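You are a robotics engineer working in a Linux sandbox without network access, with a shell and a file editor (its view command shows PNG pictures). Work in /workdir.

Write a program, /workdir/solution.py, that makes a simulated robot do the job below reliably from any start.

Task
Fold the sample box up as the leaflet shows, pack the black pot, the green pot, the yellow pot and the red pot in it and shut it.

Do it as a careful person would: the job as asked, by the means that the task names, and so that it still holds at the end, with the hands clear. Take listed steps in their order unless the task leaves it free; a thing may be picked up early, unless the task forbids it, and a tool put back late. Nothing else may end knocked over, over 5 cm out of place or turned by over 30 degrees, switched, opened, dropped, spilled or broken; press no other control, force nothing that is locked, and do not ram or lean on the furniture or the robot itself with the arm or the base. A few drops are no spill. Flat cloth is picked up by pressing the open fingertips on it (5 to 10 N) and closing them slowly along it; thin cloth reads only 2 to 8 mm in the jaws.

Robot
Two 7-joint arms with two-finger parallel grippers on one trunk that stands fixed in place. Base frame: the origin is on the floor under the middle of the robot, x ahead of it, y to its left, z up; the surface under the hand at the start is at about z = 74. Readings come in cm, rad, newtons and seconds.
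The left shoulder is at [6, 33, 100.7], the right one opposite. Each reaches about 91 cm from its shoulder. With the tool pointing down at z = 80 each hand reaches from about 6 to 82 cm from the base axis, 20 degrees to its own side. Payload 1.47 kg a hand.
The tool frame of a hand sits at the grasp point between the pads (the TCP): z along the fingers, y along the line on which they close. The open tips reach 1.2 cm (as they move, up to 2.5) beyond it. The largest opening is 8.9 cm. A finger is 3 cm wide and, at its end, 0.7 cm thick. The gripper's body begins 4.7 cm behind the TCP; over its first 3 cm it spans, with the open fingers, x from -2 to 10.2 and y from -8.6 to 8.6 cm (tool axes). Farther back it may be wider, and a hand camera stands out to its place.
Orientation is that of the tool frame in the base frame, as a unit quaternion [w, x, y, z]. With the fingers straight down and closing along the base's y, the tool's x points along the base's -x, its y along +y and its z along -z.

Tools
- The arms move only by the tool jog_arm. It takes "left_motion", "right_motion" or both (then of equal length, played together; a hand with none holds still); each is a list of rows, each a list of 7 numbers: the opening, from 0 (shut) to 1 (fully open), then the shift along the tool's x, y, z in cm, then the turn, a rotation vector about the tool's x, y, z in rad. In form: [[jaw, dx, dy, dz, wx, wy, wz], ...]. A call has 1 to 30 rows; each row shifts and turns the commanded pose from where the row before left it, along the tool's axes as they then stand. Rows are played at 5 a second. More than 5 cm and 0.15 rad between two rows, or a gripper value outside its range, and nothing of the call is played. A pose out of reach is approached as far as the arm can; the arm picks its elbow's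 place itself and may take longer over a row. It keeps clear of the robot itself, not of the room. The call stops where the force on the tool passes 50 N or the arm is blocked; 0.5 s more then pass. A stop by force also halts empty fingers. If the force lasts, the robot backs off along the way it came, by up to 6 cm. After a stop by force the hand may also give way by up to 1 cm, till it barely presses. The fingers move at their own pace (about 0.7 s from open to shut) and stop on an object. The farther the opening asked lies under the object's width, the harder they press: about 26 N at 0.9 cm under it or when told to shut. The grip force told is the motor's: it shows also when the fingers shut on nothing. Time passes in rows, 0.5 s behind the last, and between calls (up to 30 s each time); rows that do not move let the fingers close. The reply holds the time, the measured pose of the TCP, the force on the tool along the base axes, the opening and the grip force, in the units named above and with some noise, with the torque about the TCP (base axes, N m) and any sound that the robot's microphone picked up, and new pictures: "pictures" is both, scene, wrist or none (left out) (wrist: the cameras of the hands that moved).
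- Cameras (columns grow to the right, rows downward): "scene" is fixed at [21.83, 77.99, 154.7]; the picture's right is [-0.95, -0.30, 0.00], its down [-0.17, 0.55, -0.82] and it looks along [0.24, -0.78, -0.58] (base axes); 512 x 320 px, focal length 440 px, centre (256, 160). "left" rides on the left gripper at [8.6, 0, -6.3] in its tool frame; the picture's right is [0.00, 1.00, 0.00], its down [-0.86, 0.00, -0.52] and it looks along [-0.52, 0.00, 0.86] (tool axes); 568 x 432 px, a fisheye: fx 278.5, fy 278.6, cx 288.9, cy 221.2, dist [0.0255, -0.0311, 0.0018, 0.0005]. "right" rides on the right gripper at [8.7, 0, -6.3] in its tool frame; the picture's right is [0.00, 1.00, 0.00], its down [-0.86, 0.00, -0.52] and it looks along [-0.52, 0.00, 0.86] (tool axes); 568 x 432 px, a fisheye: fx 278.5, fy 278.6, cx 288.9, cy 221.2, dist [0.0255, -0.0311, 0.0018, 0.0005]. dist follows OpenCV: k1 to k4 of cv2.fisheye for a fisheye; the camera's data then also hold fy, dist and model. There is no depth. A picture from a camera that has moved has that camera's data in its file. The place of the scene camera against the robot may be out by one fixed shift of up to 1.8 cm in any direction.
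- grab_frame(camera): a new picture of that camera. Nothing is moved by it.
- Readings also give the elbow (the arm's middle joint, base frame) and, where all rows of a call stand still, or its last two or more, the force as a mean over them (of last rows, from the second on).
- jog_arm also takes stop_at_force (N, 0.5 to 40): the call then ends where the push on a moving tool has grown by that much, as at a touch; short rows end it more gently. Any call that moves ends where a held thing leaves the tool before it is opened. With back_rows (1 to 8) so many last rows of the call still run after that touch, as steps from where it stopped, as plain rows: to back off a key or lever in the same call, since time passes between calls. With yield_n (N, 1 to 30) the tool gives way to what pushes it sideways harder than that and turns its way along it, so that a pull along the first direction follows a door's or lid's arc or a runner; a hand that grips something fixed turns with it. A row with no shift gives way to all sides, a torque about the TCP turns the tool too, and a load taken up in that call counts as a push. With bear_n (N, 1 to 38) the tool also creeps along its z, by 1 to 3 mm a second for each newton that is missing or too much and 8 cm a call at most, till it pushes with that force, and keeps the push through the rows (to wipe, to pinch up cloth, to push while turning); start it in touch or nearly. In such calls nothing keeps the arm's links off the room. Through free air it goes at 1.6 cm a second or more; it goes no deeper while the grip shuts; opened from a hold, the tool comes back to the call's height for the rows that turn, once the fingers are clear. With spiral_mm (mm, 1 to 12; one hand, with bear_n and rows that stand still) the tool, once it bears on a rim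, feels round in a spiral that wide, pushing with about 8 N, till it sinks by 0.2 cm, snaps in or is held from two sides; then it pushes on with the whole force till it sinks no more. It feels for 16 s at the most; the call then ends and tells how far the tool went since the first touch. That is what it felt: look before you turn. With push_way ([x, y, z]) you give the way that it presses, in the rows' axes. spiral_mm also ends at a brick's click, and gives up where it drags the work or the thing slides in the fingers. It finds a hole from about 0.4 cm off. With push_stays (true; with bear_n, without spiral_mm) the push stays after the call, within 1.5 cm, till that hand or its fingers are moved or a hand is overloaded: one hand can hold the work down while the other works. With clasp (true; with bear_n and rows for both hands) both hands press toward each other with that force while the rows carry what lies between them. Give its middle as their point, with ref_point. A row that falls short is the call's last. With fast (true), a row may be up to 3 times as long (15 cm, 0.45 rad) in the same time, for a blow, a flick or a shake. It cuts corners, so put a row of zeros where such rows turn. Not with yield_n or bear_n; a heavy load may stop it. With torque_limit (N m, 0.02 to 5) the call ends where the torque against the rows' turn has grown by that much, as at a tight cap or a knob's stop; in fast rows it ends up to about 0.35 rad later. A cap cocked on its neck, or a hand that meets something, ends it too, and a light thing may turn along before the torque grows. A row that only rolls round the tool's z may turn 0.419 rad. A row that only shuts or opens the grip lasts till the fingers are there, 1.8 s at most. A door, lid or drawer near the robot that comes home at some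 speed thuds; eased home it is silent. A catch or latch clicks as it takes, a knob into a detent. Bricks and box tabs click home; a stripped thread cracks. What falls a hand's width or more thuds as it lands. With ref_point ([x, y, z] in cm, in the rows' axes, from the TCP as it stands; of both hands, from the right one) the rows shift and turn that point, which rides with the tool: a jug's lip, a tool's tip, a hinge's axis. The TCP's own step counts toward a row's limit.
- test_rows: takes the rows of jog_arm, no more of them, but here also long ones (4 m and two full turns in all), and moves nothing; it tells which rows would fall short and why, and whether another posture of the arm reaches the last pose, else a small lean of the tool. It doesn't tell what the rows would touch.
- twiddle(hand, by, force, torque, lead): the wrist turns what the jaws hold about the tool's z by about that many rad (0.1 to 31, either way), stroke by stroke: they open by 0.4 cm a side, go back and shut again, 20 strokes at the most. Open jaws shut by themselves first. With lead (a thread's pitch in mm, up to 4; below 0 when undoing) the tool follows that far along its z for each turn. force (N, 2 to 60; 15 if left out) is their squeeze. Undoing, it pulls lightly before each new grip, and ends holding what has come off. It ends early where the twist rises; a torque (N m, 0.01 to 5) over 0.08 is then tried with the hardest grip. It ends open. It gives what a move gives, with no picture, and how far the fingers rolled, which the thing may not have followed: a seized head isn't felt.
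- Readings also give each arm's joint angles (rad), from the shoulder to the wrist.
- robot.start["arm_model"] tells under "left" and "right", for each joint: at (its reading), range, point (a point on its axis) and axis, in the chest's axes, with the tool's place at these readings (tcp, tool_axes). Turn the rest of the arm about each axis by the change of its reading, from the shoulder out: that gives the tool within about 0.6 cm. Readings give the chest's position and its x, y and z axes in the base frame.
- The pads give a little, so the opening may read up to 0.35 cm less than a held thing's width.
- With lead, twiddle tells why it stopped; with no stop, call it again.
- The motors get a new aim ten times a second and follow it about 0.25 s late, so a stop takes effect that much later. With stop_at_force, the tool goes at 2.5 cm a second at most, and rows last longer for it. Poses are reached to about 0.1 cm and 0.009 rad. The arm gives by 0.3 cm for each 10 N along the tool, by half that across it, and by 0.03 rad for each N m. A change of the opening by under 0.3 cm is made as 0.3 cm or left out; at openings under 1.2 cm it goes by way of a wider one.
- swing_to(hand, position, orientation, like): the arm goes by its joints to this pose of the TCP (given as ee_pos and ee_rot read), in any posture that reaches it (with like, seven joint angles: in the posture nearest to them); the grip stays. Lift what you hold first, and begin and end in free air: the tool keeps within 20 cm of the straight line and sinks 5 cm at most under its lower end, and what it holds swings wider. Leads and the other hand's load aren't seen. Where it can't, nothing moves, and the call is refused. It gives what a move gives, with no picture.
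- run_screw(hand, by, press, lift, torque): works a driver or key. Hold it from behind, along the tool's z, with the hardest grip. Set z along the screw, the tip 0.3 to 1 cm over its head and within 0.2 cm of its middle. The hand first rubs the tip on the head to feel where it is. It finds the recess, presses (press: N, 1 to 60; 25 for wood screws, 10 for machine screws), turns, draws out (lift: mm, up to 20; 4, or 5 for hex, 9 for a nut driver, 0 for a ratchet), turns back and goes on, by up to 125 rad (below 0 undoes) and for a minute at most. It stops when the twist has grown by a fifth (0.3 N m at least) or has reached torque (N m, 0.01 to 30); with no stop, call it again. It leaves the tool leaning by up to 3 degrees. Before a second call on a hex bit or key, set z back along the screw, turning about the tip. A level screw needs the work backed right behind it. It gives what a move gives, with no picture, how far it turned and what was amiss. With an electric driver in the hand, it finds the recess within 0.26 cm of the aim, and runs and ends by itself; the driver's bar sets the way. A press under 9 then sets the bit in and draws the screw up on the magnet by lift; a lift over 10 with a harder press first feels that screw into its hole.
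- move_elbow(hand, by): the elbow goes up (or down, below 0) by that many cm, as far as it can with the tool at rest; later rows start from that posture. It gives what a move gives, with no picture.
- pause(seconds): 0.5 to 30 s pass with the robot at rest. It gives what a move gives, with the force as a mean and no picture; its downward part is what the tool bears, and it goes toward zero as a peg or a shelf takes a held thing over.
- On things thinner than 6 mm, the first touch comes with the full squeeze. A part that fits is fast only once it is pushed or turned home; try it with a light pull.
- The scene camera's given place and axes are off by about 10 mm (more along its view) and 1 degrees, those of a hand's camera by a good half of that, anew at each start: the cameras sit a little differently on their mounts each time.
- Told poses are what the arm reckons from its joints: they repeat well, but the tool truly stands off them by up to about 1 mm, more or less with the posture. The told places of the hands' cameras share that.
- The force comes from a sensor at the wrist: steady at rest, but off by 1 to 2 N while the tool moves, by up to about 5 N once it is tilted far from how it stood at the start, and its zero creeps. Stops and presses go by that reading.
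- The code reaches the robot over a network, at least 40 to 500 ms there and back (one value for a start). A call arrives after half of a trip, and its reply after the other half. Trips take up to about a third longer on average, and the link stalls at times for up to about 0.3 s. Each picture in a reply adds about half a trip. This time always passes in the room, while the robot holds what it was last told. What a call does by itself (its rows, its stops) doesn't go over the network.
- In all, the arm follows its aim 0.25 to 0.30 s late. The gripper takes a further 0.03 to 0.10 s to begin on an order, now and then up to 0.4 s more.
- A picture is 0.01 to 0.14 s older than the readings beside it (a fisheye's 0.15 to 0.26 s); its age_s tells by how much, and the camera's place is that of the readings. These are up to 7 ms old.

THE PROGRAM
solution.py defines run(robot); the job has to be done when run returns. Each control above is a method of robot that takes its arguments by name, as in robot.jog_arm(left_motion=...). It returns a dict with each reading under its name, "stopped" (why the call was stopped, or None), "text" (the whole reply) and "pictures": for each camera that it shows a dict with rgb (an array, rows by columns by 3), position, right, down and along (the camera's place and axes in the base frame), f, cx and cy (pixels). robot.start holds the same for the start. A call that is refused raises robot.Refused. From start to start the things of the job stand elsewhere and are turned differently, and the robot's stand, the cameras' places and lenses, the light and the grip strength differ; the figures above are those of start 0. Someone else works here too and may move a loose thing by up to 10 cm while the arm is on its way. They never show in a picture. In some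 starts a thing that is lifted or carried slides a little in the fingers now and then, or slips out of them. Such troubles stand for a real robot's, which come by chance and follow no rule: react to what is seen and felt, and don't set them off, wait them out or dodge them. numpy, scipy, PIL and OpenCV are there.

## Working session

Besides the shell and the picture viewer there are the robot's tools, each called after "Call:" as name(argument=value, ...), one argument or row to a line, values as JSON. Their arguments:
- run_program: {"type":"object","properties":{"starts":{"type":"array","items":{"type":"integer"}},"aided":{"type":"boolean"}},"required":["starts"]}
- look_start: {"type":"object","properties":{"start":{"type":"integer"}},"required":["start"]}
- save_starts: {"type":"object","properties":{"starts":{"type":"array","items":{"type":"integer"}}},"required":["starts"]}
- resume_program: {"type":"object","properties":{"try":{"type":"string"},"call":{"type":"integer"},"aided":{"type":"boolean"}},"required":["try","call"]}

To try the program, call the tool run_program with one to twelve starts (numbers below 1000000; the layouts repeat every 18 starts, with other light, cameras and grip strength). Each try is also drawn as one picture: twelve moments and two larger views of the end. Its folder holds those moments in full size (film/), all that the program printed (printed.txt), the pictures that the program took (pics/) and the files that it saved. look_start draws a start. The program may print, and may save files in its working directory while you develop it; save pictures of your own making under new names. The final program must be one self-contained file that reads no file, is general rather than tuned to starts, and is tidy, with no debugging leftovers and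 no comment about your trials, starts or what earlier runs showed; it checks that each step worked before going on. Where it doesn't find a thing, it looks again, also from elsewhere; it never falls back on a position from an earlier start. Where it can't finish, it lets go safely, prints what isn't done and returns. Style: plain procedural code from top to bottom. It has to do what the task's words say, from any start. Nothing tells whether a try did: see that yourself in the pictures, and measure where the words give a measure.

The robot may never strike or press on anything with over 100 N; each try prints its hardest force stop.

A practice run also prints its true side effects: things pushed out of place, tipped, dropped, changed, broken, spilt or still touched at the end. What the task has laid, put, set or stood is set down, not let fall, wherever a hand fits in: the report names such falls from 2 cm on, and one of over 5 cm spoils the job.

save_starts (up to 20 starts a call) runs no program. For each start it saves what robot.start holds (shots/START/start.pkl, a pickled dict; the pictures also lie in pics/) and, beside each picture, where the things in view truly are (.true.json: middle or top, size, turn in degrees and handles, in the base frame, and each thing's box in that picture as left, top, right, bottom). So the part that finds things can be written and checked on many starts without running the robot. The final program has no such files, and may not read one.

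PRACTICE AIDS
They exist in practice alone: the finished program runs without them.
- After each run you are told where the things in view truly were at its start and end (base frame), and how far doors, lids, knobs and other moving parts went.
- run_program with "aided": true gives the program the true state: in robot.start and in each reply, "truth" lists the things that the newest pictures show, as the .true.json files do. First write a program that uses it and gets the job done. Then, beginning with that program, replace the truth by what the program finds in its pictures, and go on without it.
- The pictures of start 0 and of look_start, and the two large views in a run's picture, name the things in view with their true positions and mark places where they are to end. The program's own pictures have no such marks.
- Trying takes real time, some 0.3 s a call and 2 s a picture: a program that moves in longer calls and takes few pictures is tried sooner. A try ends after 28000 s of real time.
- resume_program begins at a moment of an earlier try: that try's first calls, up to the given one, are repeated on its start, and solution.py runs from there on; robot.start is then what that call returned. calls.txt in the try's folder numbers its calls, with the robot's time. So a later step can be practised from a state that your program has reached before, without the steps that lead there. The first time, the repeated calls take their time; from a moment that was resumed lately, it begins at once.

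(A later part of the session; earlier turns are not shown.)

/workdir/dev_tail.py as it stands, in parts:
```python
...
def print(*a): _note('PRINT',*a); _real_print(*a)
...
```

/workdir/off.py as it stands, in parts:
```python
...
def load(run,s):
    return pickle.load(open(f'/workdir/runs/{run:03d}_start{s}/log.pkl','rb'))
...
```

```bash
cd /workdir && cat src/e_pots.py src/f_run.py; cat dev_tail.py; cat pr.sh res.sh build.sh ed.py
```

```text
# ------------------------------------------------- the pots and the work place

def outlines(names=PANELS):
    return [np.array(PANELS[name][3], np.float32) for name in names]


def gap(point, polygons):
    """The distance of a point in the box frame from the nearest of the polygons (below 0 inside)."""
    return min(-cv2.pointPolygonTest(polygon, (float(point[0]), float(point[1])), True) for polygon in polygons)


def pot_stance(bearing, lean):
    return turn(bearing * Z) @ stance(0, lean)


def at_pot(spot, height, axes, opening):
    """The aim that has the pads round the cap of a pot that stands, or hangs so high, over a spot."""
    position, axes, _ = pose([spot[0], spot[1], height + 1.85], axes, POT_WIDTH, offset=(0, 0, -1.15))
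    return position, axes, opening


def choose_grip(colour, hand):
    """The bearing and lean for a pot: fingers clear of its neighbours, camera clear of what stands behind."""
    pot = now["pots"][colour]
    others = [to_box(other) for name, other in now["pots"].items() if name != colour]
    walls = outlines(["floor", "lid"])
    lean = np.interp(pot[0] - now["edge"], [32, 37], [0, -25])
    outward = to_box(pot) - to_box(np.array(now["arm model"][hand]["point"][0]))
    best = None
    for bearing in range(-90, 91, 15):
        fingers = [to_box(pot) + turn(bearing * Z) @ [x, y, 0] for x in (-1.5, 0, 1.5) for y in (-4.3, -3, 3, 4.3)]
        room = min([np.linalg.norm(finger - other) - 2 for finger in fingers for other in others]
                   + [gap(finger, walls) for finger in fingers] + [0.7])
        cost = abs(bearing - np.degrees(np.arctan2(outward[1], outward[0])) / 2) - 200 * room
        best = min(best or (cost, bearing), (cost, bearing))
    return best[1], lean


def pick_pot(colour):
    """Look at a pot from close above and grip it; give the hand and how it stands."""
    hand = "left" if now["pots"][colour][1] > 0 else "right"
    end = LID if hand == arm(LID) else FRONT
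    travel({arm(-end): [pose([-2, -24 * end + 4, 24], stance(0, -10))]})
    for _ in range(3):
        bearing, lean = choose_grip(colour, hand)
        spot, axes = to_box(now["pots"][colour]), pot_stance(bearing, lean)
        high = max(9.0, tip(hand)[2] - 0.7)
        travel({hand: [at_pot(spot, high, axes, 6.0), at_pot(spot, 9, axes, 6.0)]})
        seen = find_pots(snap(hand))
        need(colour in seen, f"the {colour} pot was not where it had been")
        now["pots"].update(seen)
        if np.linalg.norm(to_box(seen[colour]) - spot) < 0.8:
            break
    spot = to_box(now["pots"][colour])
    move({hand: [at_pot(spot, 3, axes, 6.0)]}, step=2, dwell=1)
    move({hand: [at_pot(spot, 0, axes, 6.0)]}, step=0.5, dwell=1, stop_at_force=6)
    move({hand: [shifted(hand, opening=2.9)]}, dwell=3)
    need(3.4 < reading(hand, "grip_width") < 4.4, f"the {colour} pot was not caught")
    now["holding"] = hand
    return hand, spot, bearing, lean


def carry(hand, path):
    move({hand: path}, step=2.5, dwell=1)
    need(reading(hand, "grip_width") > 3.4, "the pot slipped out of the fingers")


def set_down(hand):
    """Lower the held pot until it stands, and let it go."""
    idle = force(hand)[2]
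    play({hand: [shifted(hand, (1.3 - tip(hand)[2]) * Z)]}, step=0.4, dwell=2, stop_at_force=5)
    for _ in range(30):
        if force(hand)[2] - idle < 2 and tip(hand)[2] > 0:
            play({hand: [shifted(hand, -0.2 * Z)]}, dwell=2)
    play({hand: [shifted(hand, opening=4.9)]}, dwell=3)
    now["holding"] = None
    play({hand: [shifted(hand, 8 * Z)]}, step=2)


def packed(pot):
    x, y, _ = to_box(pot)
    return abs(x) < 6.2 and abs(y) < 6.2


def pack_pot(colour):
    """Carry a pot low over the table, clear of the lid, and over the far side into a free corner."""
    inside = [to_box(pot) for pot in now["pots"].values() if packed(pot)]
    slot = max(SLOTS, key=lambda slot: min([np.linalg.norm(slot - pot) for pot in inside] + [5]))
    hand, spot, bearing, lean = pick_pot(colour)
    taken, axes = pot_stance(bearing, lean), pot_stance(0, lean)
    lane = max(spot[0], 17)
    carry(hand, [at_pot(spot, 3.2, taken, 2.9), at_pot([lane, spot[1]], 3.2, taken, 2.9),
                 at_pot([lane, slot[1]], 3.2, axes, 2.9), at_pot([14, slot[1]], 6.2, axes, 2.9)])
    carry(hand, [at_pot(slot, 6.2, axes, 2.9), at_pot(slot, 5.5, axes, 2.9)])
    set_down(hand)


def pack_pots():
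    for _ in range(3 * len(COLOURS)):
        look_for_pots()
        left = [colour for colour in COLOURS if not packed(now["pots"][colour])]
        if not left:
            return
        attempt(pack_pot, left[0])
    need(False, "not all pots are in the box")


def standing_sides():
    return [side for side, name in SIDES.items() if now["angles"][f"{name} side"] > 70]


def room_needed(goal):
    """The places that the blank passes on its way to a goal, each with the outlines that must stay free."""
    room = [(place, outlines()) for place in np.linspace(now["place"], goal, 6)[1:]] + [(goal, SIDE_LANES + END_LANES)]
    return room if standing_sides() else room + [(now["place"], SIDE_LANES)]


def in_the_way(goal):
    return [colour for colour, pot in now["pots"].items()
            if not packed(pot) and min(gap(to_box(pot, place), shapes) for place, shapes in room_needed(goal)) < 2.5]


def put_aside(colour, goal):
    """Stand a pot on the nearest bare spot where it is in nobody's way."""
    bare = cv2.erode(now["bare table"], disc(3.0))
    spots = np.array([(now["edge"] + x, y, now["table"]) for x in range(8, 38) for y in range(-42, 43)])
    spots = spots[value_at(bare, spots) > 0]
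    for spot in spots[np.argsort(np.linalg.norm(spots - now["pots"][colour], axis=1))]:
        if (all(np.linalg.norm(spot - pot) > 7.5 for name, pot in now["pots"].items() if name != colour)
                and min(gap(to_box(spot, place), shapes) for place, shapes in room_needed(goal)) > 4):
            hand, start, bearing, lean = pick_pot(colour)
            carry(hand, [at_pot(point, 3.2, pot_stance(bearing, lean), 2.9) for point in (start, to_box(spot))])
            return set_down(hand)
    need(False, f"there is no room for the {colour} pot")


def slide_box(goal):
    """Take the box by a standing side and slide it over the table."""
    hand, side, park = arm(FRONT), standing_sides()[0], np.array([-2, 26, 24])
    grip = np.array([side * (8.15 + 3.5 * cos(now["angles"][f"{SIDES[side]} side"])), 0, 2.5])
    travel({arm(LID): [pose(park, stance(0, -10))]})
    come_down({hand: pose(grip, stance(90), 3.5)})
    move({hand: [pose(grip, stance(90))]}, dwell=3)
    need(reading(hand, "grip_width") > 0.1, "the side was not caught")
    places = np.linspace(now["place"], goal, 9)
    move({hand: [pose(grip + 0.1 * Z, stance(90), place=place) for place in places],
          arm(LID): [pose(park, stance(0, -10), place=place) for place in places]}, step=1.2, dwell=2)
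    now["pots"] = {colour: to_base(to_box(pot), goal) if packed(pot) else pot for colour, pot in now["pots"].items()}
    now["place"] = np.array(goal)
    move({hand: [shifted(hand, opening=3.5)]}, dwell=3)


def best_distance():
    """How far from the robot the box is best worked on: clear of the table's edge and of the robot's body."""
    return max(now["edge"] + 13, NEAREST_BOX)


def well_placed():
    x, y, yaw = now["place"]
    within = best_distance() - 1.2 < x < min(best_distance() + 4, now["edge"] + 21)
    return within and -13 < y * now["mirror"] < 1 and abs(yaw) < 7


def make_room():
    """Clear the pots out of the way and, once a side stands, bring the box to where both hands reach all of it."""
    goals = [(best_distance() + x, y * now["mirror"], 0.0) for x in (0, 1) for y in (-6, -4, -8, -2, -10)]
    for _ in range(12):
        look_for_pots()
        goal = min([now["place"]] * bool(well_placed()) + goals, key=lambda goal: len(in_the_way(goal)))
        if in_the_way(goal):
            attempt(put_aside, in_the_way(goal)[0], goal)
        elif goal is now["place"] or not standing_sides():
            return
        else:
            attempt(slide_box, goal)
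    need(False, "the box could not be brought within reach")


# -------------------------------------------------------------------- the job

def let_go():
    """Free the hands of what they hold and lift them, the one that pins the card last."""
    for hand in HANDS:
        take_stock(hand)
    if now["holding"] and reading(now["holding"], "grip_width") > 3.4:
        set_down(now["holding"])
    now["holding"] = None
    for hand in sorted(HANDS, key=lambda hand: force(hand)[2]):
        if reading(hand, "grip_width") > 0.1:
            play({hand: [shifted(hand, opening=6.5)]}, dwell=3)
        play({hand: [shifted(hand, max(0.0, 11 - tip(hand)[2]) * Z)]}, step=2)


def attempt(step, *arguments):
    """Try a step once; tell whether it ran to its end."""
    try:
        step(*arguments)
        return True
    except (RuntimeError, now["robot"].Refused) as trouble:
        print(f"{step.__name__}: {trouble}")
        let_go()
        return False


def work(goals, step, *arguments):
    """Repeat a step until the pictures show the folds named in goals at about these angles."""
    for tries in range(5):
        if not well_placed() or in_the_way(now["place"]):
            make_room()
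        attempt(step, *arguments)
        look(list(goals))
        if all(now["angles"][name] >= angle - 1.5 * tries for name, angle in goals.items()):
            return
    need(False, f"could not fold the {', '.join(goals)}")


def run(robot):
    now.update(robot=robot, reply=robot.start, clicks=0, holding=None, table=74.0, mirror=1,
               place=np.array([45.0, 0.0, 0.0]), angles=dict.fromkeys(PANELS, 0.0),
               mounts={hand: np.zeros(6) for hand in HANDS})
    now["arm model"] = robot.start["arm_model"]
    now["aim"] = {hand: (*tool_pose(hand), 0.0) for hand in HANDS}
    try:
        survey()
        look()
        for side in (-1, 1) if now["place"][0] > NEAREST_BOX + 3 else (1, -1):
            work({f"{SIDES[side]} side": 84.5}, fold_side, side)
        for end in (LID, FRONT):
            work({f"{name} {ENDS[end]} ear": 75 for name in SIDES.values()}, fold_ears, end)
        work({"front wall": 85, "inner wall": 85}, fold_front)
        for side, name in SIDES.items():
            work({f"{name} wing": 89}, fold_wing, side)
        work({"flap": 52}, fold_flap)
        work({"back wall": 20}, raise_lid)
        pack_pots()
        look(["back wall", "lid"])
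        work({"back wall": 84, "lid": 84}, shut_lid)
    except (RuntimeError, robot.Refused) as trouble:
        print(f"Not done: {trouble}")
# ======================= development wrapper (not part of the final program)
import sys as _sys, pickle as _pk, copy as _cp, time as _tm, traceback as _tb
_LOG=[]; _OUT=[]; _real_print=print
_AB={'right side':'sR','left side':'sL','right front ear':'eRF','left front ear':'eLF','right back ear':'eRB','left back ear':'eLB','front wall':'fw','wall top':'wt','inner wall':'iw','back wall':'bw','lid':'lid','lid flap':'flap','right lid wing':'wR','left lid wing':'wL'}
def _note(*a): _OUT.append(' '.join(str(x) for x in a))
def print(*a): _note('PRINT',*a); _real_print(*a)
def _tag():
    f=_sys._getframe(2); names=[]
    while f and f.f_code.co_name not in ('run','_run'):
        if f.f_code.co_name not in ('play','<listcomp>','call','do_job') and not f.f_code.co_name.startswith('_'): names.append(f.f_code.co_name)
        f=f.f_back
    return '.'.join(names[::-1][-3:])
def _truth(r):
    T=r.get('truth') or []; H={t['name'][11:]:t['now'] for t in T if 'now' in t}
    s=' '.join(f'{a}={H[n]:.0f}' for n,a in _AB.items() if n in H and abs(H[n])>.7)
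    for t in T:
        if t['name']=='sample box': s+=f" box={t['centre'][:2]},{t['yaw']}"
    return s
def _snapshot(): return _cp.deepcopy({k:v for k,v in now.items() if k not in ('robot','reply')})
class _Robot:
    def __init__(s,r): s.r=r; s.start=r.start; s.Refused=r.Refused; s.n=0
    def __getattr__(s,name):
        def call(**kw):
            tag=_tag(); s.n+=1
            try: r=getattr(s.r,name)(**kw)
            except s.r.Refused as e: _note(s.n,tag,'REFUSED',e); raise
            _LOG.append(dict(n=s.n,tag=tag,name=name,kw=kw,r=dict(r),now=_snapshot()))
            if name=='grab_frame':
                if r.get('truth'): _note(s.n,tag,'TRUE',_truth(r))
                return r
            old=now['reply']; now['reply']=r; t=f"{s.n} t={r['clock']} {tag}"
            for h in HANDS:
                if h+'_motion' in kw or kw.get('hand')==h:
                    t+=f" | {h[0]} tip={np.round(tip(h),2).tolist()} e={np.round(tool_pose(h)[0]-now['aim'][h][0],1).tolist()} F={np.round(force(h),1).tolist()} w={r[h+'_grip_width']} q={np.round(r[h+'_joint angles'],1).tolist()}"
            if r['stopped']: t+=' STOP '+str(r['stopped'])[:110]
            for l in r['text'].split('\n'):
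                if not l.startswith(('left_','right_','chest','clock','stopped in','stops so far')) and 'joints allow' not in l: t+=' ## '+l
            _note(t); now['reply']=old
            return r
        return call
_fit_box=fit_box
def fit_box(*a,**k):
    t=_tm.time(); q=_fit_box(*a,**k)
    _note('   FIT',np.round(now['place'],2).tolist(),q[0],round(q[1],2),' '.join(f"{''.join(w[0] for w in n.split()) if ' ' in n else n}={v:.0f}" for n,v in now['angles'].items() if abs(v)>1.5),f'{_tm.time()-t:.1f}s', {h:np.round(m,2).tolist() for h,m in now['mounts'].items()} if k.get('calibrate') else '')
    return q
_run=run
def run(robot):
    rb=_Robot(robot)
    try:
        if 'RESUME' in globals():
            L=_pk.load(open(RESUME[0],'rb')); e=[l for l in L if l['n']==RESUME[1]][0]
            now.update(e['now']); now.update(robot=rb,reply=[l for l in L if l['n']<=RESUME[1] and l['name']!='grab_frame'][-1]['r']); rb.n=RESUME[1]
            RESUME[2](rb)
        else: _run(rb)
    finally:
        _pk.dump(_LOG,open('log.pkl','wb')); open('out.txt','w').write('\n'.join(_OUT))
#!/bin/bash
# pr.sh run start [from] [to]
d=runs/$(printf %03d $1)_start$2
awk -v a=${3:-0} -v b=${4:-99999} '{if ($1 ~ /^[0-9]+$/) n=$1; if (n>=a && n<=b) print}' $d/out.txt | sed -E 's/ q=\[[^]]*\]//g; s/, /,/g; s/## stops so far[^#]*//; s/ w=0.0( |$)/ /g; s/ t=[0-9.]*//' | grep -E "${G:-.}" | cut -c1-${W:-230}
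#!/bin/bash
# res.sh RUN START CALL 'python statements'
cat > /workdir/tmp/x.py <<F
def _go(robot):
$(echo "$4" | sed 's/^/    /')
RESUME=('/workdir/runs/$(printf %03d $1)_start$2/log.pkl',$3,_go)
F
cd /workdir; ./build.sh tmp/x.py
#!/bin/bash
# build.sh [extra file]
cd /workdir; cat src/*.py $1 dev_tail.py > solution.py; python -m pyflakes solution.py 2>/dev/null | head; python -c "import ast;ast.parse(open('solution.py').read())"
def sub(p,a,b):
    s=open(p).read(); assert s.count(a)==1,(p,a,s.count(a)); open(p,'w').write(s.replace(a,b))
def between(p,a,b,new):
    s=open(p).read(); i=s.index(a); j=s.index(b,i) if b else len(s); open(p,'w').write(s[:i]+new+s[j:])
A,B,C,D,E,F=[f'/workdir/src/{n}.py' for n in ('a_core','b_vision','c_look','d_fold','e_pots','f_run')]
```

```bash
cd /workdir && ls runs | tail -12; ls runs/048_start9 runs/048_start9/film; G="STOP|PRINT" W=330 ./pr.sh 48 9
```

```text
047_start1
047_start11
047_start13
047_start17
047_start3
047_start5
048_start13
048_start15
048_start3
048_start4
048_start7
048_start9
runs/048_start9:
calls.txt
film
film.png
log.pkl
out.txt
pics
printed.txt
solution.py

runs/048_start9/film:
00_0s.png
01_25s.png
02_61s.png
03_86s.png
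04_131s.png
05_191s.png
06_272s.png
07_390s.png
08_488s.png
09_609s.png
10_841s.png
11_926s.png
10 survey.feel_table | r tip=[0.02,-3.95,0.25] e=[0.0,0.0,3.3] F=[-0.2,0.1,0.8] STOP stopped in row 13 (right hand): the force on the tool changed by as much as was asked; the commanded pose now 
182 lift_edge.feel_edge.move | l tip=[-14.08,23.05,0.03] e=[-1.2,0.1,-0.2] F=[-0.4,-0.4,0.1] STOP stopped in row 2 (left hand): the force on the tool passed its limit at 50 N (the readings are from after the 
PRINT fold_wing: a move was stopped (stopped in row 2 (left hand): the force on the tool passed its limit at 50 N (the readings are from after the stop); the commanded pose is now the measured one)
```

```bash
cd /workdir && W=420 ./pr.sh 48 9 174 200
```

```text
174 work.look.snap TRUE sL=89 eRF=90 eLF=90 eLB=93 fw=89 wt=86 iw=93 box=[42.8,-6.0],0.0
   FIT [42.74,-5.93,0.45] 470 0.94 fw=88 wt=90 iw=90 ns=88 nfe=92 nbe=92 fs=89 ffe=89 fbe=89 0.5s 
175 hold_down.come_down.travel | l tip=[-11.99,23.01,8.98] e=[0.0,0.0,-0.1] F=[-0.0,-0.1,-0.2] | r tip=[5.45,21.46,9.34] e=[-0.1,0.1,0.1] F=[0.6,-0.3,1.0] 
176 hold_down.come_down.move | l tip=[-11.97,22.98,2.09] e=[0.0,-0.0,-0.1] F=[-0.3,-0.1,-0.1] | r tip=[5.45,21.39,2.0] e=[-0.1,0.0,0.1] F=[-0.0,-0.4,1.0] 
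177 hold_down.press.move | r tip=[5.26,21.16,0.52] e=[0.1,0.3,1.4] F=[-3.8,-5.0,19.8] 
178 hold_down.press.move | r tip=[5.26,21.17,0.48] e=[0.5,0.6,2.3] F=[-2.8,-2.6,29.0] 
179 hold_down.press.move | r tip=[5.24,21.17,0.46] e=[0.6,0.8,2.8] F=[-3.5,-2.6,35.2] 
180 lift_edge.feel_edge.move | l tip=[-12.09,23.08,0.27] e=[0.0,0.0,0.2] F=[-1.9,4.0,11.5] 
181 lift_edge.feel_edge.move | l tip=[-14.27,23.03,0.07] e=[-0.1,0.0,-0.0] F=[-0.3,-0.1,-0.3] 
182 lift_edge.feel_edge.move | l tip=[-14.08,23.05,0.03] e=[-1.2,0.1,-0.2] F=[-0.4,-0.4,0.1] STOP stopped in row 2 (left hand): the force on the tool passed its limit at 50 N (the readings are from after the 
PRINT fold_wing: a move was stopped (stopped in row 2 (left hand): the force on the tool passed its limit at 50 N (the readings are from after the stop); the commanded pose is now the measured one)
183 work.attempt.let_go | l tip=[-14.14,23.08,11.0] e=[-0.1,0.0,-0.0] F=[-0.1,-0.1,-0.5] 
184 work.attempt.let_go | r tip=[5.36,21.15,10.85] e=[0.0,-0.0,-0.2] F=[0.1,-0.5,1.1] 
185 look.go_to_lookouts.travel | l tip=[-5.46,20.02,19.0] e=[0.0,0.0,-0.0] F=[-0.2,-0.1,-0.4] | r tip=[-5.38,-9.98,18.96] e=[0.1,0.0,-0.0] F=[0.5,-0.0,-0.2] 
186 work.look.snap TRUE sL=89 eRF=90 eLF=90 eLB=93 fw=89 wt=86 iw=93 box=[42.8,-6.0],0.0
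187 work.look.snap TRUE sL=89 eRF=90 eLF=90 eLB=93 fw=89 wt=86 iw=93 box=[42.8,-6.0],0.0
   FIT [42.73,-5.92,0.49] 483 0.94 fw=88 wt=90 iw=90 ns=88 nfe=92 nbe=92 fs=89 ffe=89 fbe=89 0.4s 
188 hold_down.come_down.travel | l tip=[-12.01,22.92,9.02] e=[-0.0,-0.1,-0.0] F=[-0.2,-0.3,-0.2] | r tip=[5.55,21.38,9.0] e=[0.0,0.0,-0.2] F=[-0.0,-0.3,1.1] 
189 hold_down.come_down.travel | r tip=[5.54,21.34,9.21] e=[0.0,-0.0,-0.0] F=[0.2,-0.3,0.9] 
190 hold_down.come_down.move | l tip=[-11.99,22.93,2.16] e=[0.0,-0.1,-0.0] F=[-0.3,-0.3,-0.2] | r tip=[5.45,21.3,1.96] e=[-0.1,-0.1,0.1] F=[0.3,-0.5,0.9] 
191 hold_down.press.move | r tip=[5.26,21.06,0.5] e=[0.2,0.2,1.3] F=[-4.5,-5.0,20.1] 
192 hold_down.press.move | r tip=[5.25,21.05,0.47] e=[0.4,0.5,2.3] F=[-2.8,-2.8,29.3] 
193 hold_down.press.move | r tip=[5.26,21.03,0.45] e=[0.6,0.6,2.7] F=[-2.6,-2.2,33.4] 
194 lift_edge.feel_edge.move | l tip=[-12.02,22.99,0.3] e=[0.1,-0.1,0.2] F=[-0.6,1.8,8.3] 
195 lift_edge.feel_edge.move | l tip=[-14.22,22.95,0.13] e=[-0.0,-0.0,-0.0] F=[-0.2,-0.4,-0.3] 
196 lift_edge.feel_edge.move | l tip=[-13.44,23.0,0.06] e=[-0.5,0.1,-0.2] F=[-9.4,0.4,2.2] 
197 fold_panel.lift_edge.move | l tip=[-13.44,23.0,0.08] e=[-1.1,0.2,-0.3] F=[-20.0,1.2,4.6] 
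198 fold_panel.lift_edge.move | l tip=[-12.04,23.07,3.21] e=[-0.8,0.1,0.0] F=[-20.8,3.4,14.1] 
199 fold_panel.lift_edge.move | l tip=[-14.03,22.98,2.91] e=[-0.1,-0.0,-0.0] F=[-0.4,0.0,-0.6] 
200 fold_panel.push_up.move | l tip=[-9.98,26.61,2.99] e=[-0.3,-0.0,-0.1] F=[-4.3,0.2,0.1] 
```

View /workdir/runs/048_start9/film.png

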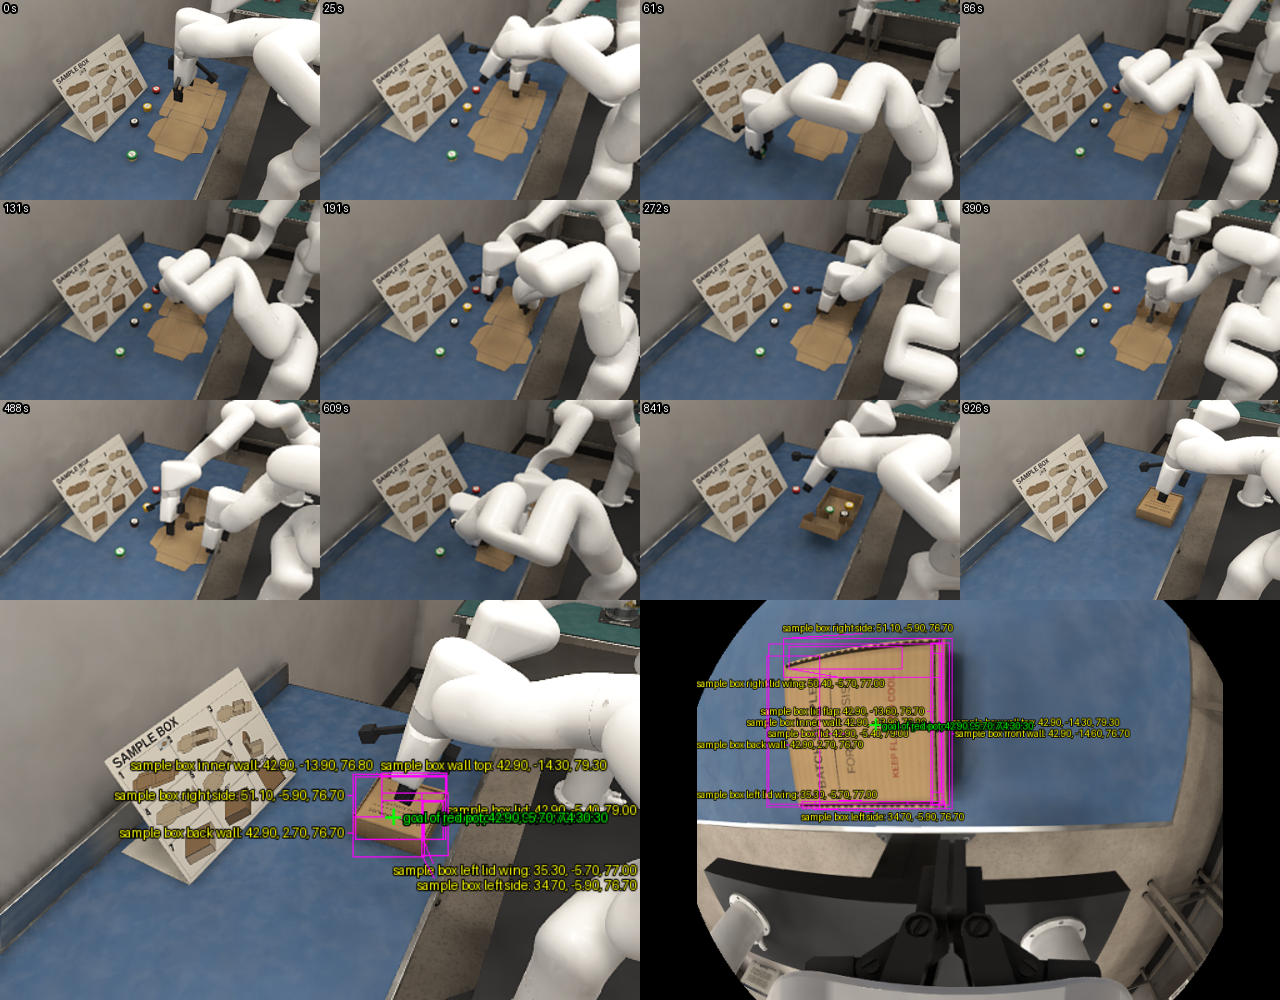

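```bash
cd /workdir && for s in 4 7 3 13 15 9; do echo "== $s"; G="lock_front|TRUE.*iw=(8|9|10)" W=260 ./pr.sh 48 $s | head -14; done
```

```text
== 4
165 fold_front.lock_front.squeeze | r tip=[4.07,-8.34,2.8] e=[0.1,-0.1,0.1] F=[0.5,-0.8,4.3] w=1.28
166 fold_front.lock_front.move | l tip=[-4.43,-8.36,8.69] e=[0.6,-0.1,1.1] F=[-0.0,0.1,-0.1] 
167 fold_front.lock_front.move | l tip=[-4.42,-8.35,7.44] e=[0.6,-0.1,1.2] F=[0.3,0.4,-0.2] 
168 lock_front.press.move | l tip=[-4.71,-8.19,5.83] e=[0.6,-0.1,1.2] F=[0.2,0.4,0.8] 
169 lock_front.press.move | l tip=[-4.69,-8.18,5.75] e=[0.9,-0.3,1.9] F=[2.3,-0.3,10.5] 
170 lock_front.press.move | l tip=[-4.72,-8.09,5.66] e=[1.1,-0.4,2.6] F=[2.8,0.2,20.1] 
171 lock_front.press.move | l tip=[-4.7,-8.03,5.51] e=[1.3,-0.4,2.8] F=[2.6,1.1,24.0] ## heard: click,click
172 fold_front.lock_front.move | r tip=[4.06,-8.3,2.83] e=[0.0,-0.0,0.0] F=[0.1,0.1,0.9] w=4.0
173 fold_front.lock_front.move | l tip=[-4.55,3.95,12.25] e=[0.5,-0.1,1.2] F=[0.1,0.2,0.0] 
174 fold_front.lock_front.move | r tip=[4.17,-8.27,10.32] e=[0.0,0.0,-0.0] F=[-0.2,0.2,1.0] w=7.01
177 work.look.snap TRUE sL=89 eRF=90 eLF=90 eLB=92 fw=90 wt=79 iw=100 box=[39.6,-7.9],-5.0
178 work.look.snap TRUE sL=89 eRF=90 eLF=90 eLB=92 fw=90 wt=79 iw=100 box=[39.6,-7.9],-5.0
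195 work.look.snap TRUE sL=89 eRF=90 eLF=90 eLB=92 fw=90 wt=79 iw=100 wL=90 box=[39.6,-7.9],-5.0
196 work.look.snap TRUE sL=89 eRF=90 eLF=90 eLB=92 fw=90 wt=79 iw=100 wL=90 box=[39.6,-7.9],-5.0
== 7
159 fold_front.lock_front.squeeze | r tip=[4.04,-8.56,2.77] e=[0.0,-0.3,0.1] F=[-0.0,-2.9,3.7] w=1.27
160 fold_front.lock_front.move | l tip=[-4.74,-8.54,9.05] e=[0.3,-0.2,1.5] F=[-0.3,0.0,-0.3] 
161 fold_front.lock_front.move | l tip=[-4.73,-8.52,7.77] e=[0.3,-0.2,1.5] F=[-0.4,-0.2,-0.6] 
162 lock_front.press.move | l tip=[-4.85,-8.14,5.94] e=[0.4,-0.3,1.5] F=[-0.2,-0.4,-0.4] 
163 lock_front.press.move | l tip=[-4.93,-8.05,5.72] e=[0.5,-0.6,2.3] F=[1.2,-1.9,8.6] 
164 lock_front.press.move | l tip=[-4.94,-7.96,5.55] e=[0.7,-0.9,3.2] F=[1.5,-0.1,20.6] 
165 lock_front.press.move | l tip=[-4.92,-7.94,5.48] e=[0.8,-1.0,3.5] F=[1.2,-0.6,25.0] ## heard: click,click
166 fold_front.lock_front.move | r tip=[3.99,-8.31,2.8] e=[-0.0,-0.0,-0.0] F=[0.3,-0.4,0.2] w=4.01
167 fold_front.lock_front.move | l tip=[-4.75,3.8,12.51] e=[0.3,-0.2,1.4] F=[-0.5,-0.5,-0.4] 
168 fold_front.lock_front.move | r tip=[4.15,-8.3,10.28] e=[-0.0,-0.0,-0.1] F=[-0.0,-0.4,-0.1] w=6.99
172 work.look.snap TRUE sL=89 eRF=90 eLF=90 eLB=92 fw=90 wt=81 iw=98 box=[38.8,-9.8],0.0
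173 work.look.snap TRUE sL=89 eRF=90 eLF=90 eLB=92 fw=90 wt=81 iw=98 box=[38.8,-9.8],0.0
196 work.look.snap TRUE sL=89 eRF=90 eLF=90 eLB=92 fw=90 wt=81 iw=98 wL=93 box=[38.9,-9.8],0.0
197 work.look.snap TRUE sL=89 eRF=90 eLF=90 eLB=92 fw=90 wt=81 iw=98 wL=93 box=[38.9,-9.8],0.0
== 3
165 fold_front.lock_front.squeeze | l tip=[3.92,-8.1,2.75] e=[-0.1,-0.2,0.0] F=[1.6,4.3,-0.3] w=1.24
166 fold_front.lock_front.move | r tip=[-5.04,-8.44,7.69] e=[0.0,0.1,0.1] F=[0.1,-0.3,0.4] 
167 fold_front.lock_front.move | r tip=[-5.02,-8.45,6.41] e=[0.0,0.1,0.2] F=[-0.3,-0.7,0.3] 
168 lock_front.press.move | r tip=[-5.13,-8.38,5.61] e=[0.2,0.5,1.1] F=[-2.1,2.2,15.3] 
169 lock_front.press.move | r tip=[-5.14,-8.32,5.59] e=[0.3,0.7,1.8] F=[-1.1,1.4,22.8] 
170 lock_front.press.move | r tip=[-5.15,-8.25,5.43] e=[0.4,0.8,2.0] F=[-0.8,1.0,25.4] 
171 fold_front.lock_front.squeeze | l tip=[3.9,-8.35,2.74] e=[-0.1,0.1,0.0] F=[-0.2,-0.4,-0.2] w=1.32 ## heard: click,click
172 fold_front.lock_front.squeeze | l tip=[3.9,-8.35,2.75] e=[-0.1,0.1,0.0] F=[0.4,-0.8,-0.2] w=0.97
173 lock_front.press.move | r tip=[-5.12,-8.24,5.38] e=[0.2,0.4,1.0] F=[0.1,-0.5,11.5] 
174 lock_front.press.move | r tip=[-5.12,-8.25,5.35] e=[0.4,0.8,2.1] F=[0.4,0.5,26.9] 
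175 lock_front.press.move | r tip=[-5.12,-8.25,5.34] e=[0.5,1.0,2.4] F=[0.2,0.7,30.9] 
176 fold_front.lock_front.move | l tip=[3.93,-8.33,2.86] e=[-0.1,0.1,0.0] F=[-0.4,-0.2,-0.2] w=3.99
177 fold_front.lock_front.move | r tip=[-5.0,3.91,11.23] e=[0.1,0.1,0.2] F=[0.1,-0.4,0.4] 
178 fold_front.lock_front.move | l tip=[4.06,-8.38,10.39] e=[-0.1,0.1,0.1] F=[-0.2,-0.3,-0.3] w=6.99
== 13
257 fold_front.lock_front.squeeze | l tip=[4.04,-8.3,2.71] e=[0.0,0.0,-0.0] F=[-1.5,1.5,2.8] w=1.45
258 fold_front.lock_front.move | r tip=[-4.62,-8.49,8.91] e=[0.4,0.2,1.3] F=[-0.5,0.1,-0.4] 
259 fold_front.lock_front.move | r tip=[-4.57,-8.56,7.67] e=[0.5,0.2,1.4] F=[-0.4,-0.1,-0.1] 
260 lock_front.press.move | r tip=[-4.88,-8.28,6.08] e=[0.4,0.2,1.4] F=[-0.4,-0.1,0.0] 
261 lock_front.press.move | r tip=[-4.96,-8.22,5.77] e=[0.6,0.4,1.8] F=[0.3,0.8,6.7] 
262 lock_front.press.move | r tip=[-4.93,-8.18,5.73] e=[0.9,0.5,2.5] F=[2.0,-1.0,17.3] 
263 lock_front.press.move | r tip=[-4.94,-7.99,5.45] e=[1.0,0.5,2.7] F=[2.6,0.7,20.4] ## heard: click,click
264 lock_front.press.move | r tip=[-4.94,-7.99,5.45] e=[1.1,0.6,3.0] F=[3.2,1.4,25.6] 
265 fold_front.lock_front.move | l tip=[4.08,-8.32,2.71] e=[0.0,0.1,-0.1] F=[-0.9,0.7,-0.2] w=4.0
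266 fold_front.lock_front.move | r tip=[-4.71,3.77,12.27] e=[0.3,0.2,1.2] F=[-0.5,-0.2,-0.1] 
267 fold_front.lock_front.move | l tip=[4.16,-8.33,10.18] e=[-0.0,0.1,-0.2] F=[-1.4,0.2,-0.6] w=6.99
270 work.look.snap TRUE sR=90 eRF=90 eLF=90 eRB=91 fw=90 wt=84 iw=95 box=[39.0,6.1],-180.0
271 work.look.snap TRUE sR=90 eRF=90 eLF=90 eRB=91 fw=90 wt=84 iw=95 box=[39.0,6.1],-180.0
273 make_room.look_for_pots.snap TRUE sL=89 eRF=90 eLF=90 eLB=91 fw=90 wt=84 iw=95 box=[39.0,6.1],-180.0
== 15
162 fold_front.lock_front.squeeze | r tip=[4.03,-8.1,2.84] e=[0.0,0.2,0.1] F=[1.1,0.9,1.4] w=1.25
163 fold_front.lock_front.move | l tip=[-5.14,-8.32,7.63] e=[-0.1,-0.0,0.1] F=[-0.6,-0.2,-0.1] 
164 fold_front.lock_front.move | l tip=[-5.17,-8.33,6.33] e=[-0.1,-0.0,0.1] F=[-0.7,-0.1,-0.2] 
165 lock_front.press.move | l tip=[-5.2,-8.26,5.7] e=[0.1,-0.2,0.9] F=[-2.2,1.6,14.1] 
166 lock_front.press.move | l tip=[-5.19,-8.21,5.63] e=[0.3,-0.3,1.5] F=[-1.4,1.7,22.9] 
167 lock_front.press.move | l tip=[-5.21,-8.14,5.46] e=[0.4,-0.3,1.5] F=[-0.0,1.6,23.0] ## heard: click,click
168 lock_front.press.move | l tip=[-5.21,-8.13,5.46] e=[0.5,-0.3,1.7] F=[0.3,1.3,26.4] 
169 fold_front.lock_front.move | r tip=[4.03,-8.12,2.91] e=[0.0,0.1,0.1] F=[-0.2,-0.9,0.1] w=4.0
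170 fold_front.lock_front.move | l tip=[-5.15,4.0,11.11] e=[-0.1,0.0,0.1] F=[-0.4,-0.3,-0.1] 
171 fold_front.lock_front.move | r tip=[4.15,-8.09,10.31] e=[-0.0,0.2,-0.0] F=[-0.3,-1.2,-0.1] w=7.0
173 work.look.snap TRUE sL=89 eRF=90 eLF=90 eLB=92 fw=90 wt=84 iw=95 box=[38.8,-3.9],0.0
174 work.look.snap TRUE sL=89 eRF=90 eLF=90 eLB=92 fw=90 wt=84 iw=95 box=[38.8,-3.9],0.0
194 work.look.snap TRUE sL=89 eRF=90 eLF=90 eLB=92 fw=90 wt=84 iw=95 wL=91 box=[38.8,-3.9],0.0
195 work.look.snap TRUE sL=89 eRF=90 eLF=90 eLB=92 fw=90 wt=84 iw=95 wL=91 box=[38.8,-3.9],0.0
== 9
158 fold_front.lock_front.squeeze | r tip=[4.02,-8.18,2.83] e=[0.0,0.1,0.1] F=[2.9,-0.0,1.5] w=1.15
159 fold_front.lock_front.move | l tip=[-4.95,-8.24,7.44] e=[0.1,0.0,-0.1] F=[-0.2,-0.1,-0.2] 
160 fold_front.lock_front.move | l tip=[-5.01,-8.3,6.23] e=[0.0,-0.0,-0.0] F=[-0.2,-0.2,-0.3] 
161 lock_front.press.move | l tip=[-5.04,-8.23,5.71] e=[0.3,-0.1,1.0] F=[-3.0,1.8,17.4] 
162 lock_front.press.move | l tip=[-5.04,-8.19,5.68] e=[0.5,-0.2,1.5] F=[-1.6,0.6,22.4] 
163 lock_front.press.move | l tip=[-5.02,-8.15,5.53] e=[0.6,-0.3,1.6] F=[-1.4,1.6,24.6] 
164 fold_front.lock_front.squeeze | r tip=[3.9,-8.15,2.74] e=[-0.1,0.1,0.0] F=[0.4,-0.0,0.7] w=1.29 ## heard: click,click
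165 fold_front.lock_front.squeeze | r tip=[3.89,-8.19,2.76] e=[-0.1,0.1,0.0] F=[-0.3,-2.0,0.6] w=0.95
166 lock_front.press.move | l tip=[-5.01,-8.14,5.52] e=[0.4,-0.1,1.0] F=[-0.8,0.8,15.4] 
167 lock_front.press.move | l tip=[-5.02,-8.16,5.5] e=[0.6,-0.3,1.7] F=[-1.4,2.3,27.4] 
168 lock_front.press.move | l tip=[-5.01,-8.15,5.49] e=[0.7,-0.3,1.9] F=[-1.5,2.1,30.3] 
169 fold_front.lock_front.move | r tip=[3.99,-8.12,2.87] e=[-0.0,0.1,0.1] F=[0.2,-0.3,0.5] w=4.0
170 fold_front.lock_front.move | l tip=[-4.98,4.04,11.0] e=[0.1,0.0,-0.1] F=[-0.3,-0.3,-0.1] 
171 fold_front.lock_front.move | r tip=[4.05,-8.18,10.34] e=[-0.1,0.1,0.0] F=[0.3,-0.0,0.2] w=7.0
```

```bash
cd /workdir && python - <<'E'
import pickle,numpy as np
for s in (4,7,13):
    L=pickle.load(open(f'runs/048_start{s}/log.pkl','rb'))
    for l in L:
        if ('roll_front' in l['tag'] or 'lock_front' in l['tag']) and l['name']!='grab_frame':
            r=l['r']; print(s,l['n'],l['tag'][-22:],np.round(r['left_force'],1),np.round(r['right_force'],1),r['left_grip_width'],r['right_grip_width'],(r['stopped'] or '')[:200])
            if 'lock_front' in l['tag']: break
E
```

```text
4 156 front.come_down.travel [-2.3  3.5 25.2] [-0.2  0.9  0.4] 0.0 7.49 
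4 157 front.come_down.travel [-2.4  3.3 25.3] [-0.5  0.9  0.5] 0.0 7.49 
4 158 l_front.come_down.move [-2.2  3.2 25.2] [0.  0.3 0.7] 0.0 7.49 
4 159 ont.roll_front.squeeze [-2.   3.1 25.1] [-0.3 -0.5  1.4] 0.0 7.49 
4 160 ont.roll_front.squeeze [-1.9  3.1 24.9] [ 0.  -0.9  3.3] 0.0 4.42 
4 161 ont.roll_front.squeeze [-1.8  3.1 25. ] [0.2 0.7 4.1] 0.0 4.0 
4 162 ont.roll_front.squeeze [-0.3  1.2  2.2] [-0.4  0.9  1.3] 0.0 2.56 stopped in row 7 (right hand): the held thing left the tool; the commanded pose is now the measured one
4 163 oll_front.squeeze.move [0.8 0.9 1.7] [-2.7  2.8  5.3] 0.0 2.53 
4 164 ont.roll_front.squeeze [ 1.3 -0.8  1.4] [0.8 3.  2.1] 0.0 1.73 
4 165 ont.lock_front.squeeze [ 1.1 -0.6  1.7] [ 0.4 -0.8  4.3] 0.0 1.28 
7 150 front.come_down.travel [-2.1  2.4 26.8] [ 0.1 -0.6  0.2] 0.0 7.52 
7 151 l_front.come_down.move [-2.   2.5 26.9] [ 0.1 -0.2  0.2] 0.0 7.52 
7 152 ont.roll_front.squeeze [-1.9  2.2 26.7] [ 0.8 -0.9  1.9] 0.0 7.39 
7 153 ont.roll_front.squeeze [-1.9  2.2 26.8] [ 0.7 -1.8  2.9] 0.0 4.45 
7 154 ont.roll_front.squeeze [-0.5  0.9  2.8] [ 0.2 -0.9  2.2] 0.0 3.95 stopped in row 8 (right hand): the held thing left the tool; the commanded pose is now the measured one
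7 155 oll_front.squeeze.move [-0.1  0.4  1.8] [-0.4  0.1  3.3] 0.0 3.91 
7 156 ont.roll_front.squeeze [ 0.4 -0.6  0.3] [-0.3  0.2  1.6] 0.0 2.56 stopped in row 7 (right hand): the held thing left the tool; the commanded pose is now the measured one
7 157 oll_front.squeeze.move [ 0.1 -0.6  0.1] [0.1 2.2 2.9] 0.0 2.56 
7 158 ont.roll_front.squeeze [ 0.2 -0.4  0.2] [-0.6 -0.3  3.7] 0.0 1.67 
7 159 ont.lock_front.squeeze [ 0.  -0.4  0.1] [ 0.  -2.9  3.7] 0.0 1.27 
13 249 front.come_down.travel [-1.1 -0.4  0. ] [-2.8 -2.2 29.5] 7.47 0.0 
13 250 l_front.come_down.move [-1.6 -0.3  0.1] [-2.8 -2.2 29.6] 7.47 0.0 
13 251 ont.roll_front.squeeze [-1.1  0.4  1.3] [-2.5 -2.2 29. ] 7.52 0.0 
13 252 ont.roll_front.squeeze [-1.   1.4  2.9] [-2.5 -2.1 29.1] 4.44 0.0 
13 253 ont.roll_front.squeeze [-1.7 -0.5  2.9] [-2.6 -2.2 29.2] 3.96 0.0 
13 254 ont.roll_front.squeeze [-1.  -1.8  1.7] [-1.3 -0.9  2.5] 2.69 0.0 stopped in row 7 (left hand): the held thing left the tool; the commanded pose is now the measured one
13 255 oll_front.squeeze.move [-1.3 -2.8  3. ] [-1.1 -0.7  2.7] 2.69 0.0 
13 256 ont.roll_front.squeeze [-1.4 -4.5  2.8] [-0.2 -0.1  2.1] 1.84 0.0 
13 257 ont.lock_front.squeeze [-1.5 -1.5  2.8] [-0.3  0.1  2. ] 1.45 0.0 
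```

```bash
cd /workdir && cat > fin.py <<'E'
import pickle,sys,glob,numpy as np
AB={'right side':'sR','left side':'sL','right front ear':'eRF','left front ear':'eLF','right back ear':'eRB','left back ear':'eLB','front wall':'fw','wall top':'wt','inner wall':'iw','back wall':'bw','lid':'lid','lid flap':'flap','right lid wing':'wR','left lid wing':'wL'}
for d in sorted(glob.glob(f'runs/{int(sys.argv[1]):03d}_start*')):
    L=pickle.load(open(d+'/log.pkl','rb'))
    pre={};post={};shut=False
    for l in L:
        if 'tuck_lid' in l['tag'] or 'shut_lid' in l['tag']: shut=True
        for t in l['r'].get('truth') or []:
            if 'now' in t and t['name'][11:] in AB: (post if shut else pre)[AB[t['name'][11:]]]=t['now']
    print(d[5:],'m',L[-1]['now']['mirror'],'t',[l['r'].get('clock') for l in L if l['r'].get('clock')][-1])
    print('  pre ',' '.join(f'{a}={pre[a]:.1f}' for a in AB.values() if a in pre))
    print('  post',' '.join(f'{a}={post[a]:.1f}' for a in AB.values() if a in post))
E
python fin.py 48; python fin.py 47
```

```text
048_start13 m -1 t 1123.9
  pre  sR=89.4 sL=89.3 eRF=89.6 eLF=89.6 eRB=90.8 eLB=91.1 fw=89.5 wt=84.0 iw=95.2 bw=27.4 lid=-0.7 flap=65.8 wR=92.4 wL=93.1
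  post sR=89.4 sL=89.3 eRF=89.6 eLF=89.6 eRB=90.8 eLB=91.1 fw=89.5 wt=83.9 iw=95.2 bw=90.4 lid=92.3 flap=87.4 wR=92.4 wL=93.1
048_start15 m 1 t 849.8
  pre  sR=88.9 sL=88.9 eRF=89.6 eLF=89.6 eRB=89.7 eLB=91.6 fw=89.5 wt=83.8 iw=95.3 bw=30.9 lid=-0.3 flap=65.8 wR=93.9 wL=90.5
  post sR=88.9 sL=89.4 eRF=89.6 eLF=89.6 eRB=90.1 eLB=91.6 fw=89.5 wt=83.8 iw=95.4 bw=90.4 lid=91.5 flap=88.7 wR=93.9 wL=90.5
048_start3 m -1 t 796.0
  pre  sR=89.1 sL=89.1 eRF=89.6 eLF=89.6 eRB=91.7 eLB=90.3 fw=89.4 wt=87.5 iw=91.7 bw=30.2 lid=-0.2 flap=65.1 wR=92.2 wL=93.1
  post sR=89.2 sL=89.2 eRF=89.6 eLF=89.6 eRB=91.6 eLB=90.3 fw=89.4 wt=87.4 iw=91.8 bw=90.5 lid=91.0 flap=89.1 wR=92.2 wL=93.0
048_start4 m 1 t 861.8
  pre  sR=88.7 sL=88.7 eRF=89.6 eLF=89.6 eRB=90.2 eLB=91.6 fw=89.5 wt=78.9 iw=100.2 bw=24.6 lid=-1.2 flap=66.5 wR=94.2 wL=90.3
  post sR=89.3 sL=89.4 eRF=89.6 eLF=89.6 eRB=90.2 eLB=91.6 fw=89.6 wt=78.8 iw=100.2 bw=90.5 lid=91.3 flap=89.0 wR=94.1 wL=90.2
048_start7 m 1 t 909.8
  pre  sR=88.8 sL=88.8 eRF=89.6 eLF=89.6 eRB=91.6 eLB=92.2 fw=89.5 wt=80.9 iw=98.2 bw=31.5 lid=-0.5 flap=68.2 wR=94.6 wL=92.8
  post sR=89.3 sL=89.3 eRF=89.6 eLF=89.6 eRB=91.5 eLB=92.2 fw=89.5 wt=80.8 iw=98.3 bw=90.4 lid=91.2 flap=88.3 wR=94.6 wL=92.8
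048_start9 m 1 t 924.4
  pre  sR=89.0 sL=89.0 eRF=89.6 eLF=89.6 eRB=89.7 eLB=93.1 fw=89.4 wt=85.9 iw=93.2 bw=31.0 lid=-0.3 flap=66.1 wR=94.3 wL=92.6
  post sR=89.4 sL=89.4 eRF=89.6 eLF=89.6 eRB=90.1 eLB=93.0 fw=89.4 wt=85.9 iw=93.3 bw=90.3 lid=91.3 flap=89.0 wR=94.2 wL=92.6
047_start1 m 1 t 999.3
  pre  sR=88.9 sL=88.9 eRF=89.6 eLF=89.6 eRB=90.1 eLB=92.3 fw=89.5 wt=83.7 iw=95.4 bw=29.4 lid=-0.8 flap=65.7 wR=93.2 wL=92.6
  post sR=89.5 sL=89.6 eRF=89.6 eLF=89.6 eRB=90.1 eLB=92.2 fw=89.5 wt=83.7 iw=95.5 bw=90.4 lid=92.0 flap=88.2 wR=93.1 wL=92.6
047_start11 m 1 t 915.3
  pre  sR=88.9 sL=88.9 eRF=89.6 eLF=89.6 eRB=91.0 eLB=92.9 fw=89.5 wt=83.8 iw=95.3 bw=30.7 lid=-0.8 flap=66.7 wR=93.3 wL=93.3
  post sR=88.9 sL=89.7 eRF=89.6 eLF=89.6 eRB=91.0 eLB=92.9 fw=89.5 wt=83.7 iw=95.4 bw=90.3 lid=94.4 flap=85.5 wR=93.3 wL=93.3
047_start13 m -1 t 317.6
  pre  sR=22.6 sL=87.5 eRF=0.2 eLF=-12.8 eRB=0.2 eLB=-12.8 fw=0.1 wt=-0.0 iw=-0.0 bw=0.2 lid=-0.2 flap=0.0 wR=0.1 wL=0.0
  post 
047_start17 m -1 t 874.7
  pre  sR=88.9 sL=88.9 eRF=89.6 eLF=89.6 eRB=89.1 eLB=90.4 fw=89.5 wt=84.3 iw=94.8 bw=26.1 lid=-1.1 flap=64.1 wR=91.9 wL=93.0
  post sR=89.4 sL=89.5 eRF=89.6 eLF=89.6 eRB=90.0 eLB=90.4 fw=89.5 wt=84.3 iw=94.9 bw=90.3 lid=92.3 flap=87.8 wR=91.9 wL=92.9
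047_start3 m -1 t 219.9
  pre  sR=23.1 sL=87.4 eRF=0.0 eLF=-12.7 eRB=0.2 eLB=-12.8 fw=0.0 wt=-0.0 iw=-0.0 bw=0.1 lid=-0.2 flap=0.0 wR=0.1 wL=0.0
  post 
047_start5 m 1 t 763.3
  pre  sR=88.9 sL=88.9 eRF=89.6 eLF=89.6 eRB=90.7 eLB=91.8 fw=89.5 wt=83.5 iw=95.7 bw=30.7 lid=-0.2 flap=65.4 wR=92.0 wL=92.9
  post sR=89.6 sL=89.7 eRF=89.6 eLF=89.6 eRB=90.7 eLB=91.7 fw=89.5 wt=83.4 iw=95.7 bw=90.3 lid=94.1 flap=85.8 wR=92.0 wL=92.9
```

```bash
cd /workdir && W=260 ./pr.sh 48 7 | tail -22; tail -3 runs/048_start7/calls.txt | cut -c1-200; cat runs/048_start7/printed.txt | tail -5
```

```text
326 pack_pots.look_for_pots.snap TRUE sR=89 eRF=90 eLF=90 fw=90 wt=81 iw=98 flap=68 wR=95 wL=93 box=[38.9,-9.8],-1.0
327 pack_pots.look_for_pots.snap TRUE sR=89 eLF=90 eRB=92 fw=90 wt=81 iw=98 flap=68 wR=95 wL=93 box=[38.9,-9.8],-1.0
   FIT [39.02,-9.99,-0.31] 398 0.99 fw=90 wt=90 iw=90 bw=31 flap=66 ns=88 nw=96 nfe=93 nbe=88 fs=89 fw=94 ffe=93 fbe=92 0.6s 
328 look.go_to_lookouts.travel | l tip=[-5.5,20.03,24.1] e=[0.0,0.0,0.1] F=[-0.7,0.3,-0.3] | r tip=[-5.45,-10.06,19.06] e=[0.1,-0.1,0.1] F=[0.4,-0.6,0.0] 
329 look.snap TRUE sL=89 eRF=90 eLF=90 fw=90 wt=81 iw=98 flap=68 wR=95 wL=93 box=[38.9,-9.8],-1.0
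330 look.snap TRUE sL=89 eRF=90 eLF=90 fw=90 wt=81 iw=98 flap=68 wR=95 wL=93 box=[38.9,-9.8],-1.0
   FIT [39.04,-9.9,-0.22] 403 0.95 fw=90 wt=90 iw=90 bw=32 lid=-2 flap=70 ns=88 nw=92 nfe=93 nbe=87 fs=88 fw=94 ffe=93 fbe=92 0.6s 
331 shut_lid.tuck_lid.travel | r tip=[0.11,-23.52,11.88] e=[0.1,-0.0,0.1] F=[0.1,-0.7,0.1] 
332 tuck_lid.get_behind_lid.travel | l tip=[-0.13,33.08,7.82] e=[-0.1,0.1,0.1] F=[-0.4,0.1,-0.1] 
333 shut_lid.tuck_lid.move | l tip=[-0.01,9.3,19.1] e=[0.0,-0.0,0.1] F=[-0.8,0.5,-0.2] 
334 shut_lid.tuck_lid.move | l tip=[-0.1,0.7,9.49] e=[-0.1,0.0,0.1] F=[-0.2,-0.0,0.7] 
335 shut_lid.tuck_lid.travel | r tip=[0.04,-12.02,7.4] e=[0.0,-0.0,0.1] F=[0.3,-0.4,0.1] 
336 shut_lid.tuck_lid.move | r tip=[0.0,-8.74,5.78] e=[0.0,-0.1,0.0] F=[0.1,-1.2,-0.3] 
337 shut_lid.tuck_lid.move | l tip=[-0.07,-2.49,8.11] e=[-0.1,0.1,0.1] F=[0.3,1.0,1.8] 
338 shut_lid.tuck_lid.move | r tip=[0.06,-23.54,11.8] e=[0.1,-0.1,0.1] F=[0.2,-0.4,0.1] 
339 attempt.shut_lid.move | l tip=[-0.07,-4.28,5.58] e=[-0.1,0.0,0.1] F=[0.1,-0.4,1.1] 
340 attempt.shut_lid.move | l tip=[-0.12,-4.26,13.56] e=[-0.1,0.0,0.1] F=[0.3,-0.1,-0.4] 
341 attempt.shut_lid.wait
342 look.go_to_lookouts.travel | l tip=[-5.54,20.01,24.1] e=[-0.0,0.0,0.1] F=[-0.3,-0.3,-0.3] | r tip=[-5.46,-10.1,19.06] e=[0.0,-0.1,0.1] F=[0.2,-0.7,0.1] 
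343 work.look.snap TRUE sR=89 sL=89 eLF=90 fw=90 wt=81 iw=98 lid=91 flap=88 wR=95 wL=93 box=[39.0,-9.9],-1.0
344 work.look.snap TRUE sR=89 sL=89 eLF=90 fw=90 wt=81 iw=98 lid=91 flap=88 wR=95 wL=93 box=[39.0,-9.9],-1.0
   FIT [39.03,-9.89,-0.37] 446 0.97 fw=90 wt=90 iw=90 bw=88 lid=87 flap=90 ns=89 nw=92 nfe=93 nbe=85 fs=89 fw=94 ffe=93 fbe=92 0.7s 
342 909.8 s jog_arm
343 910.2 s grab_frame
344 910.8 s grab_frame
```

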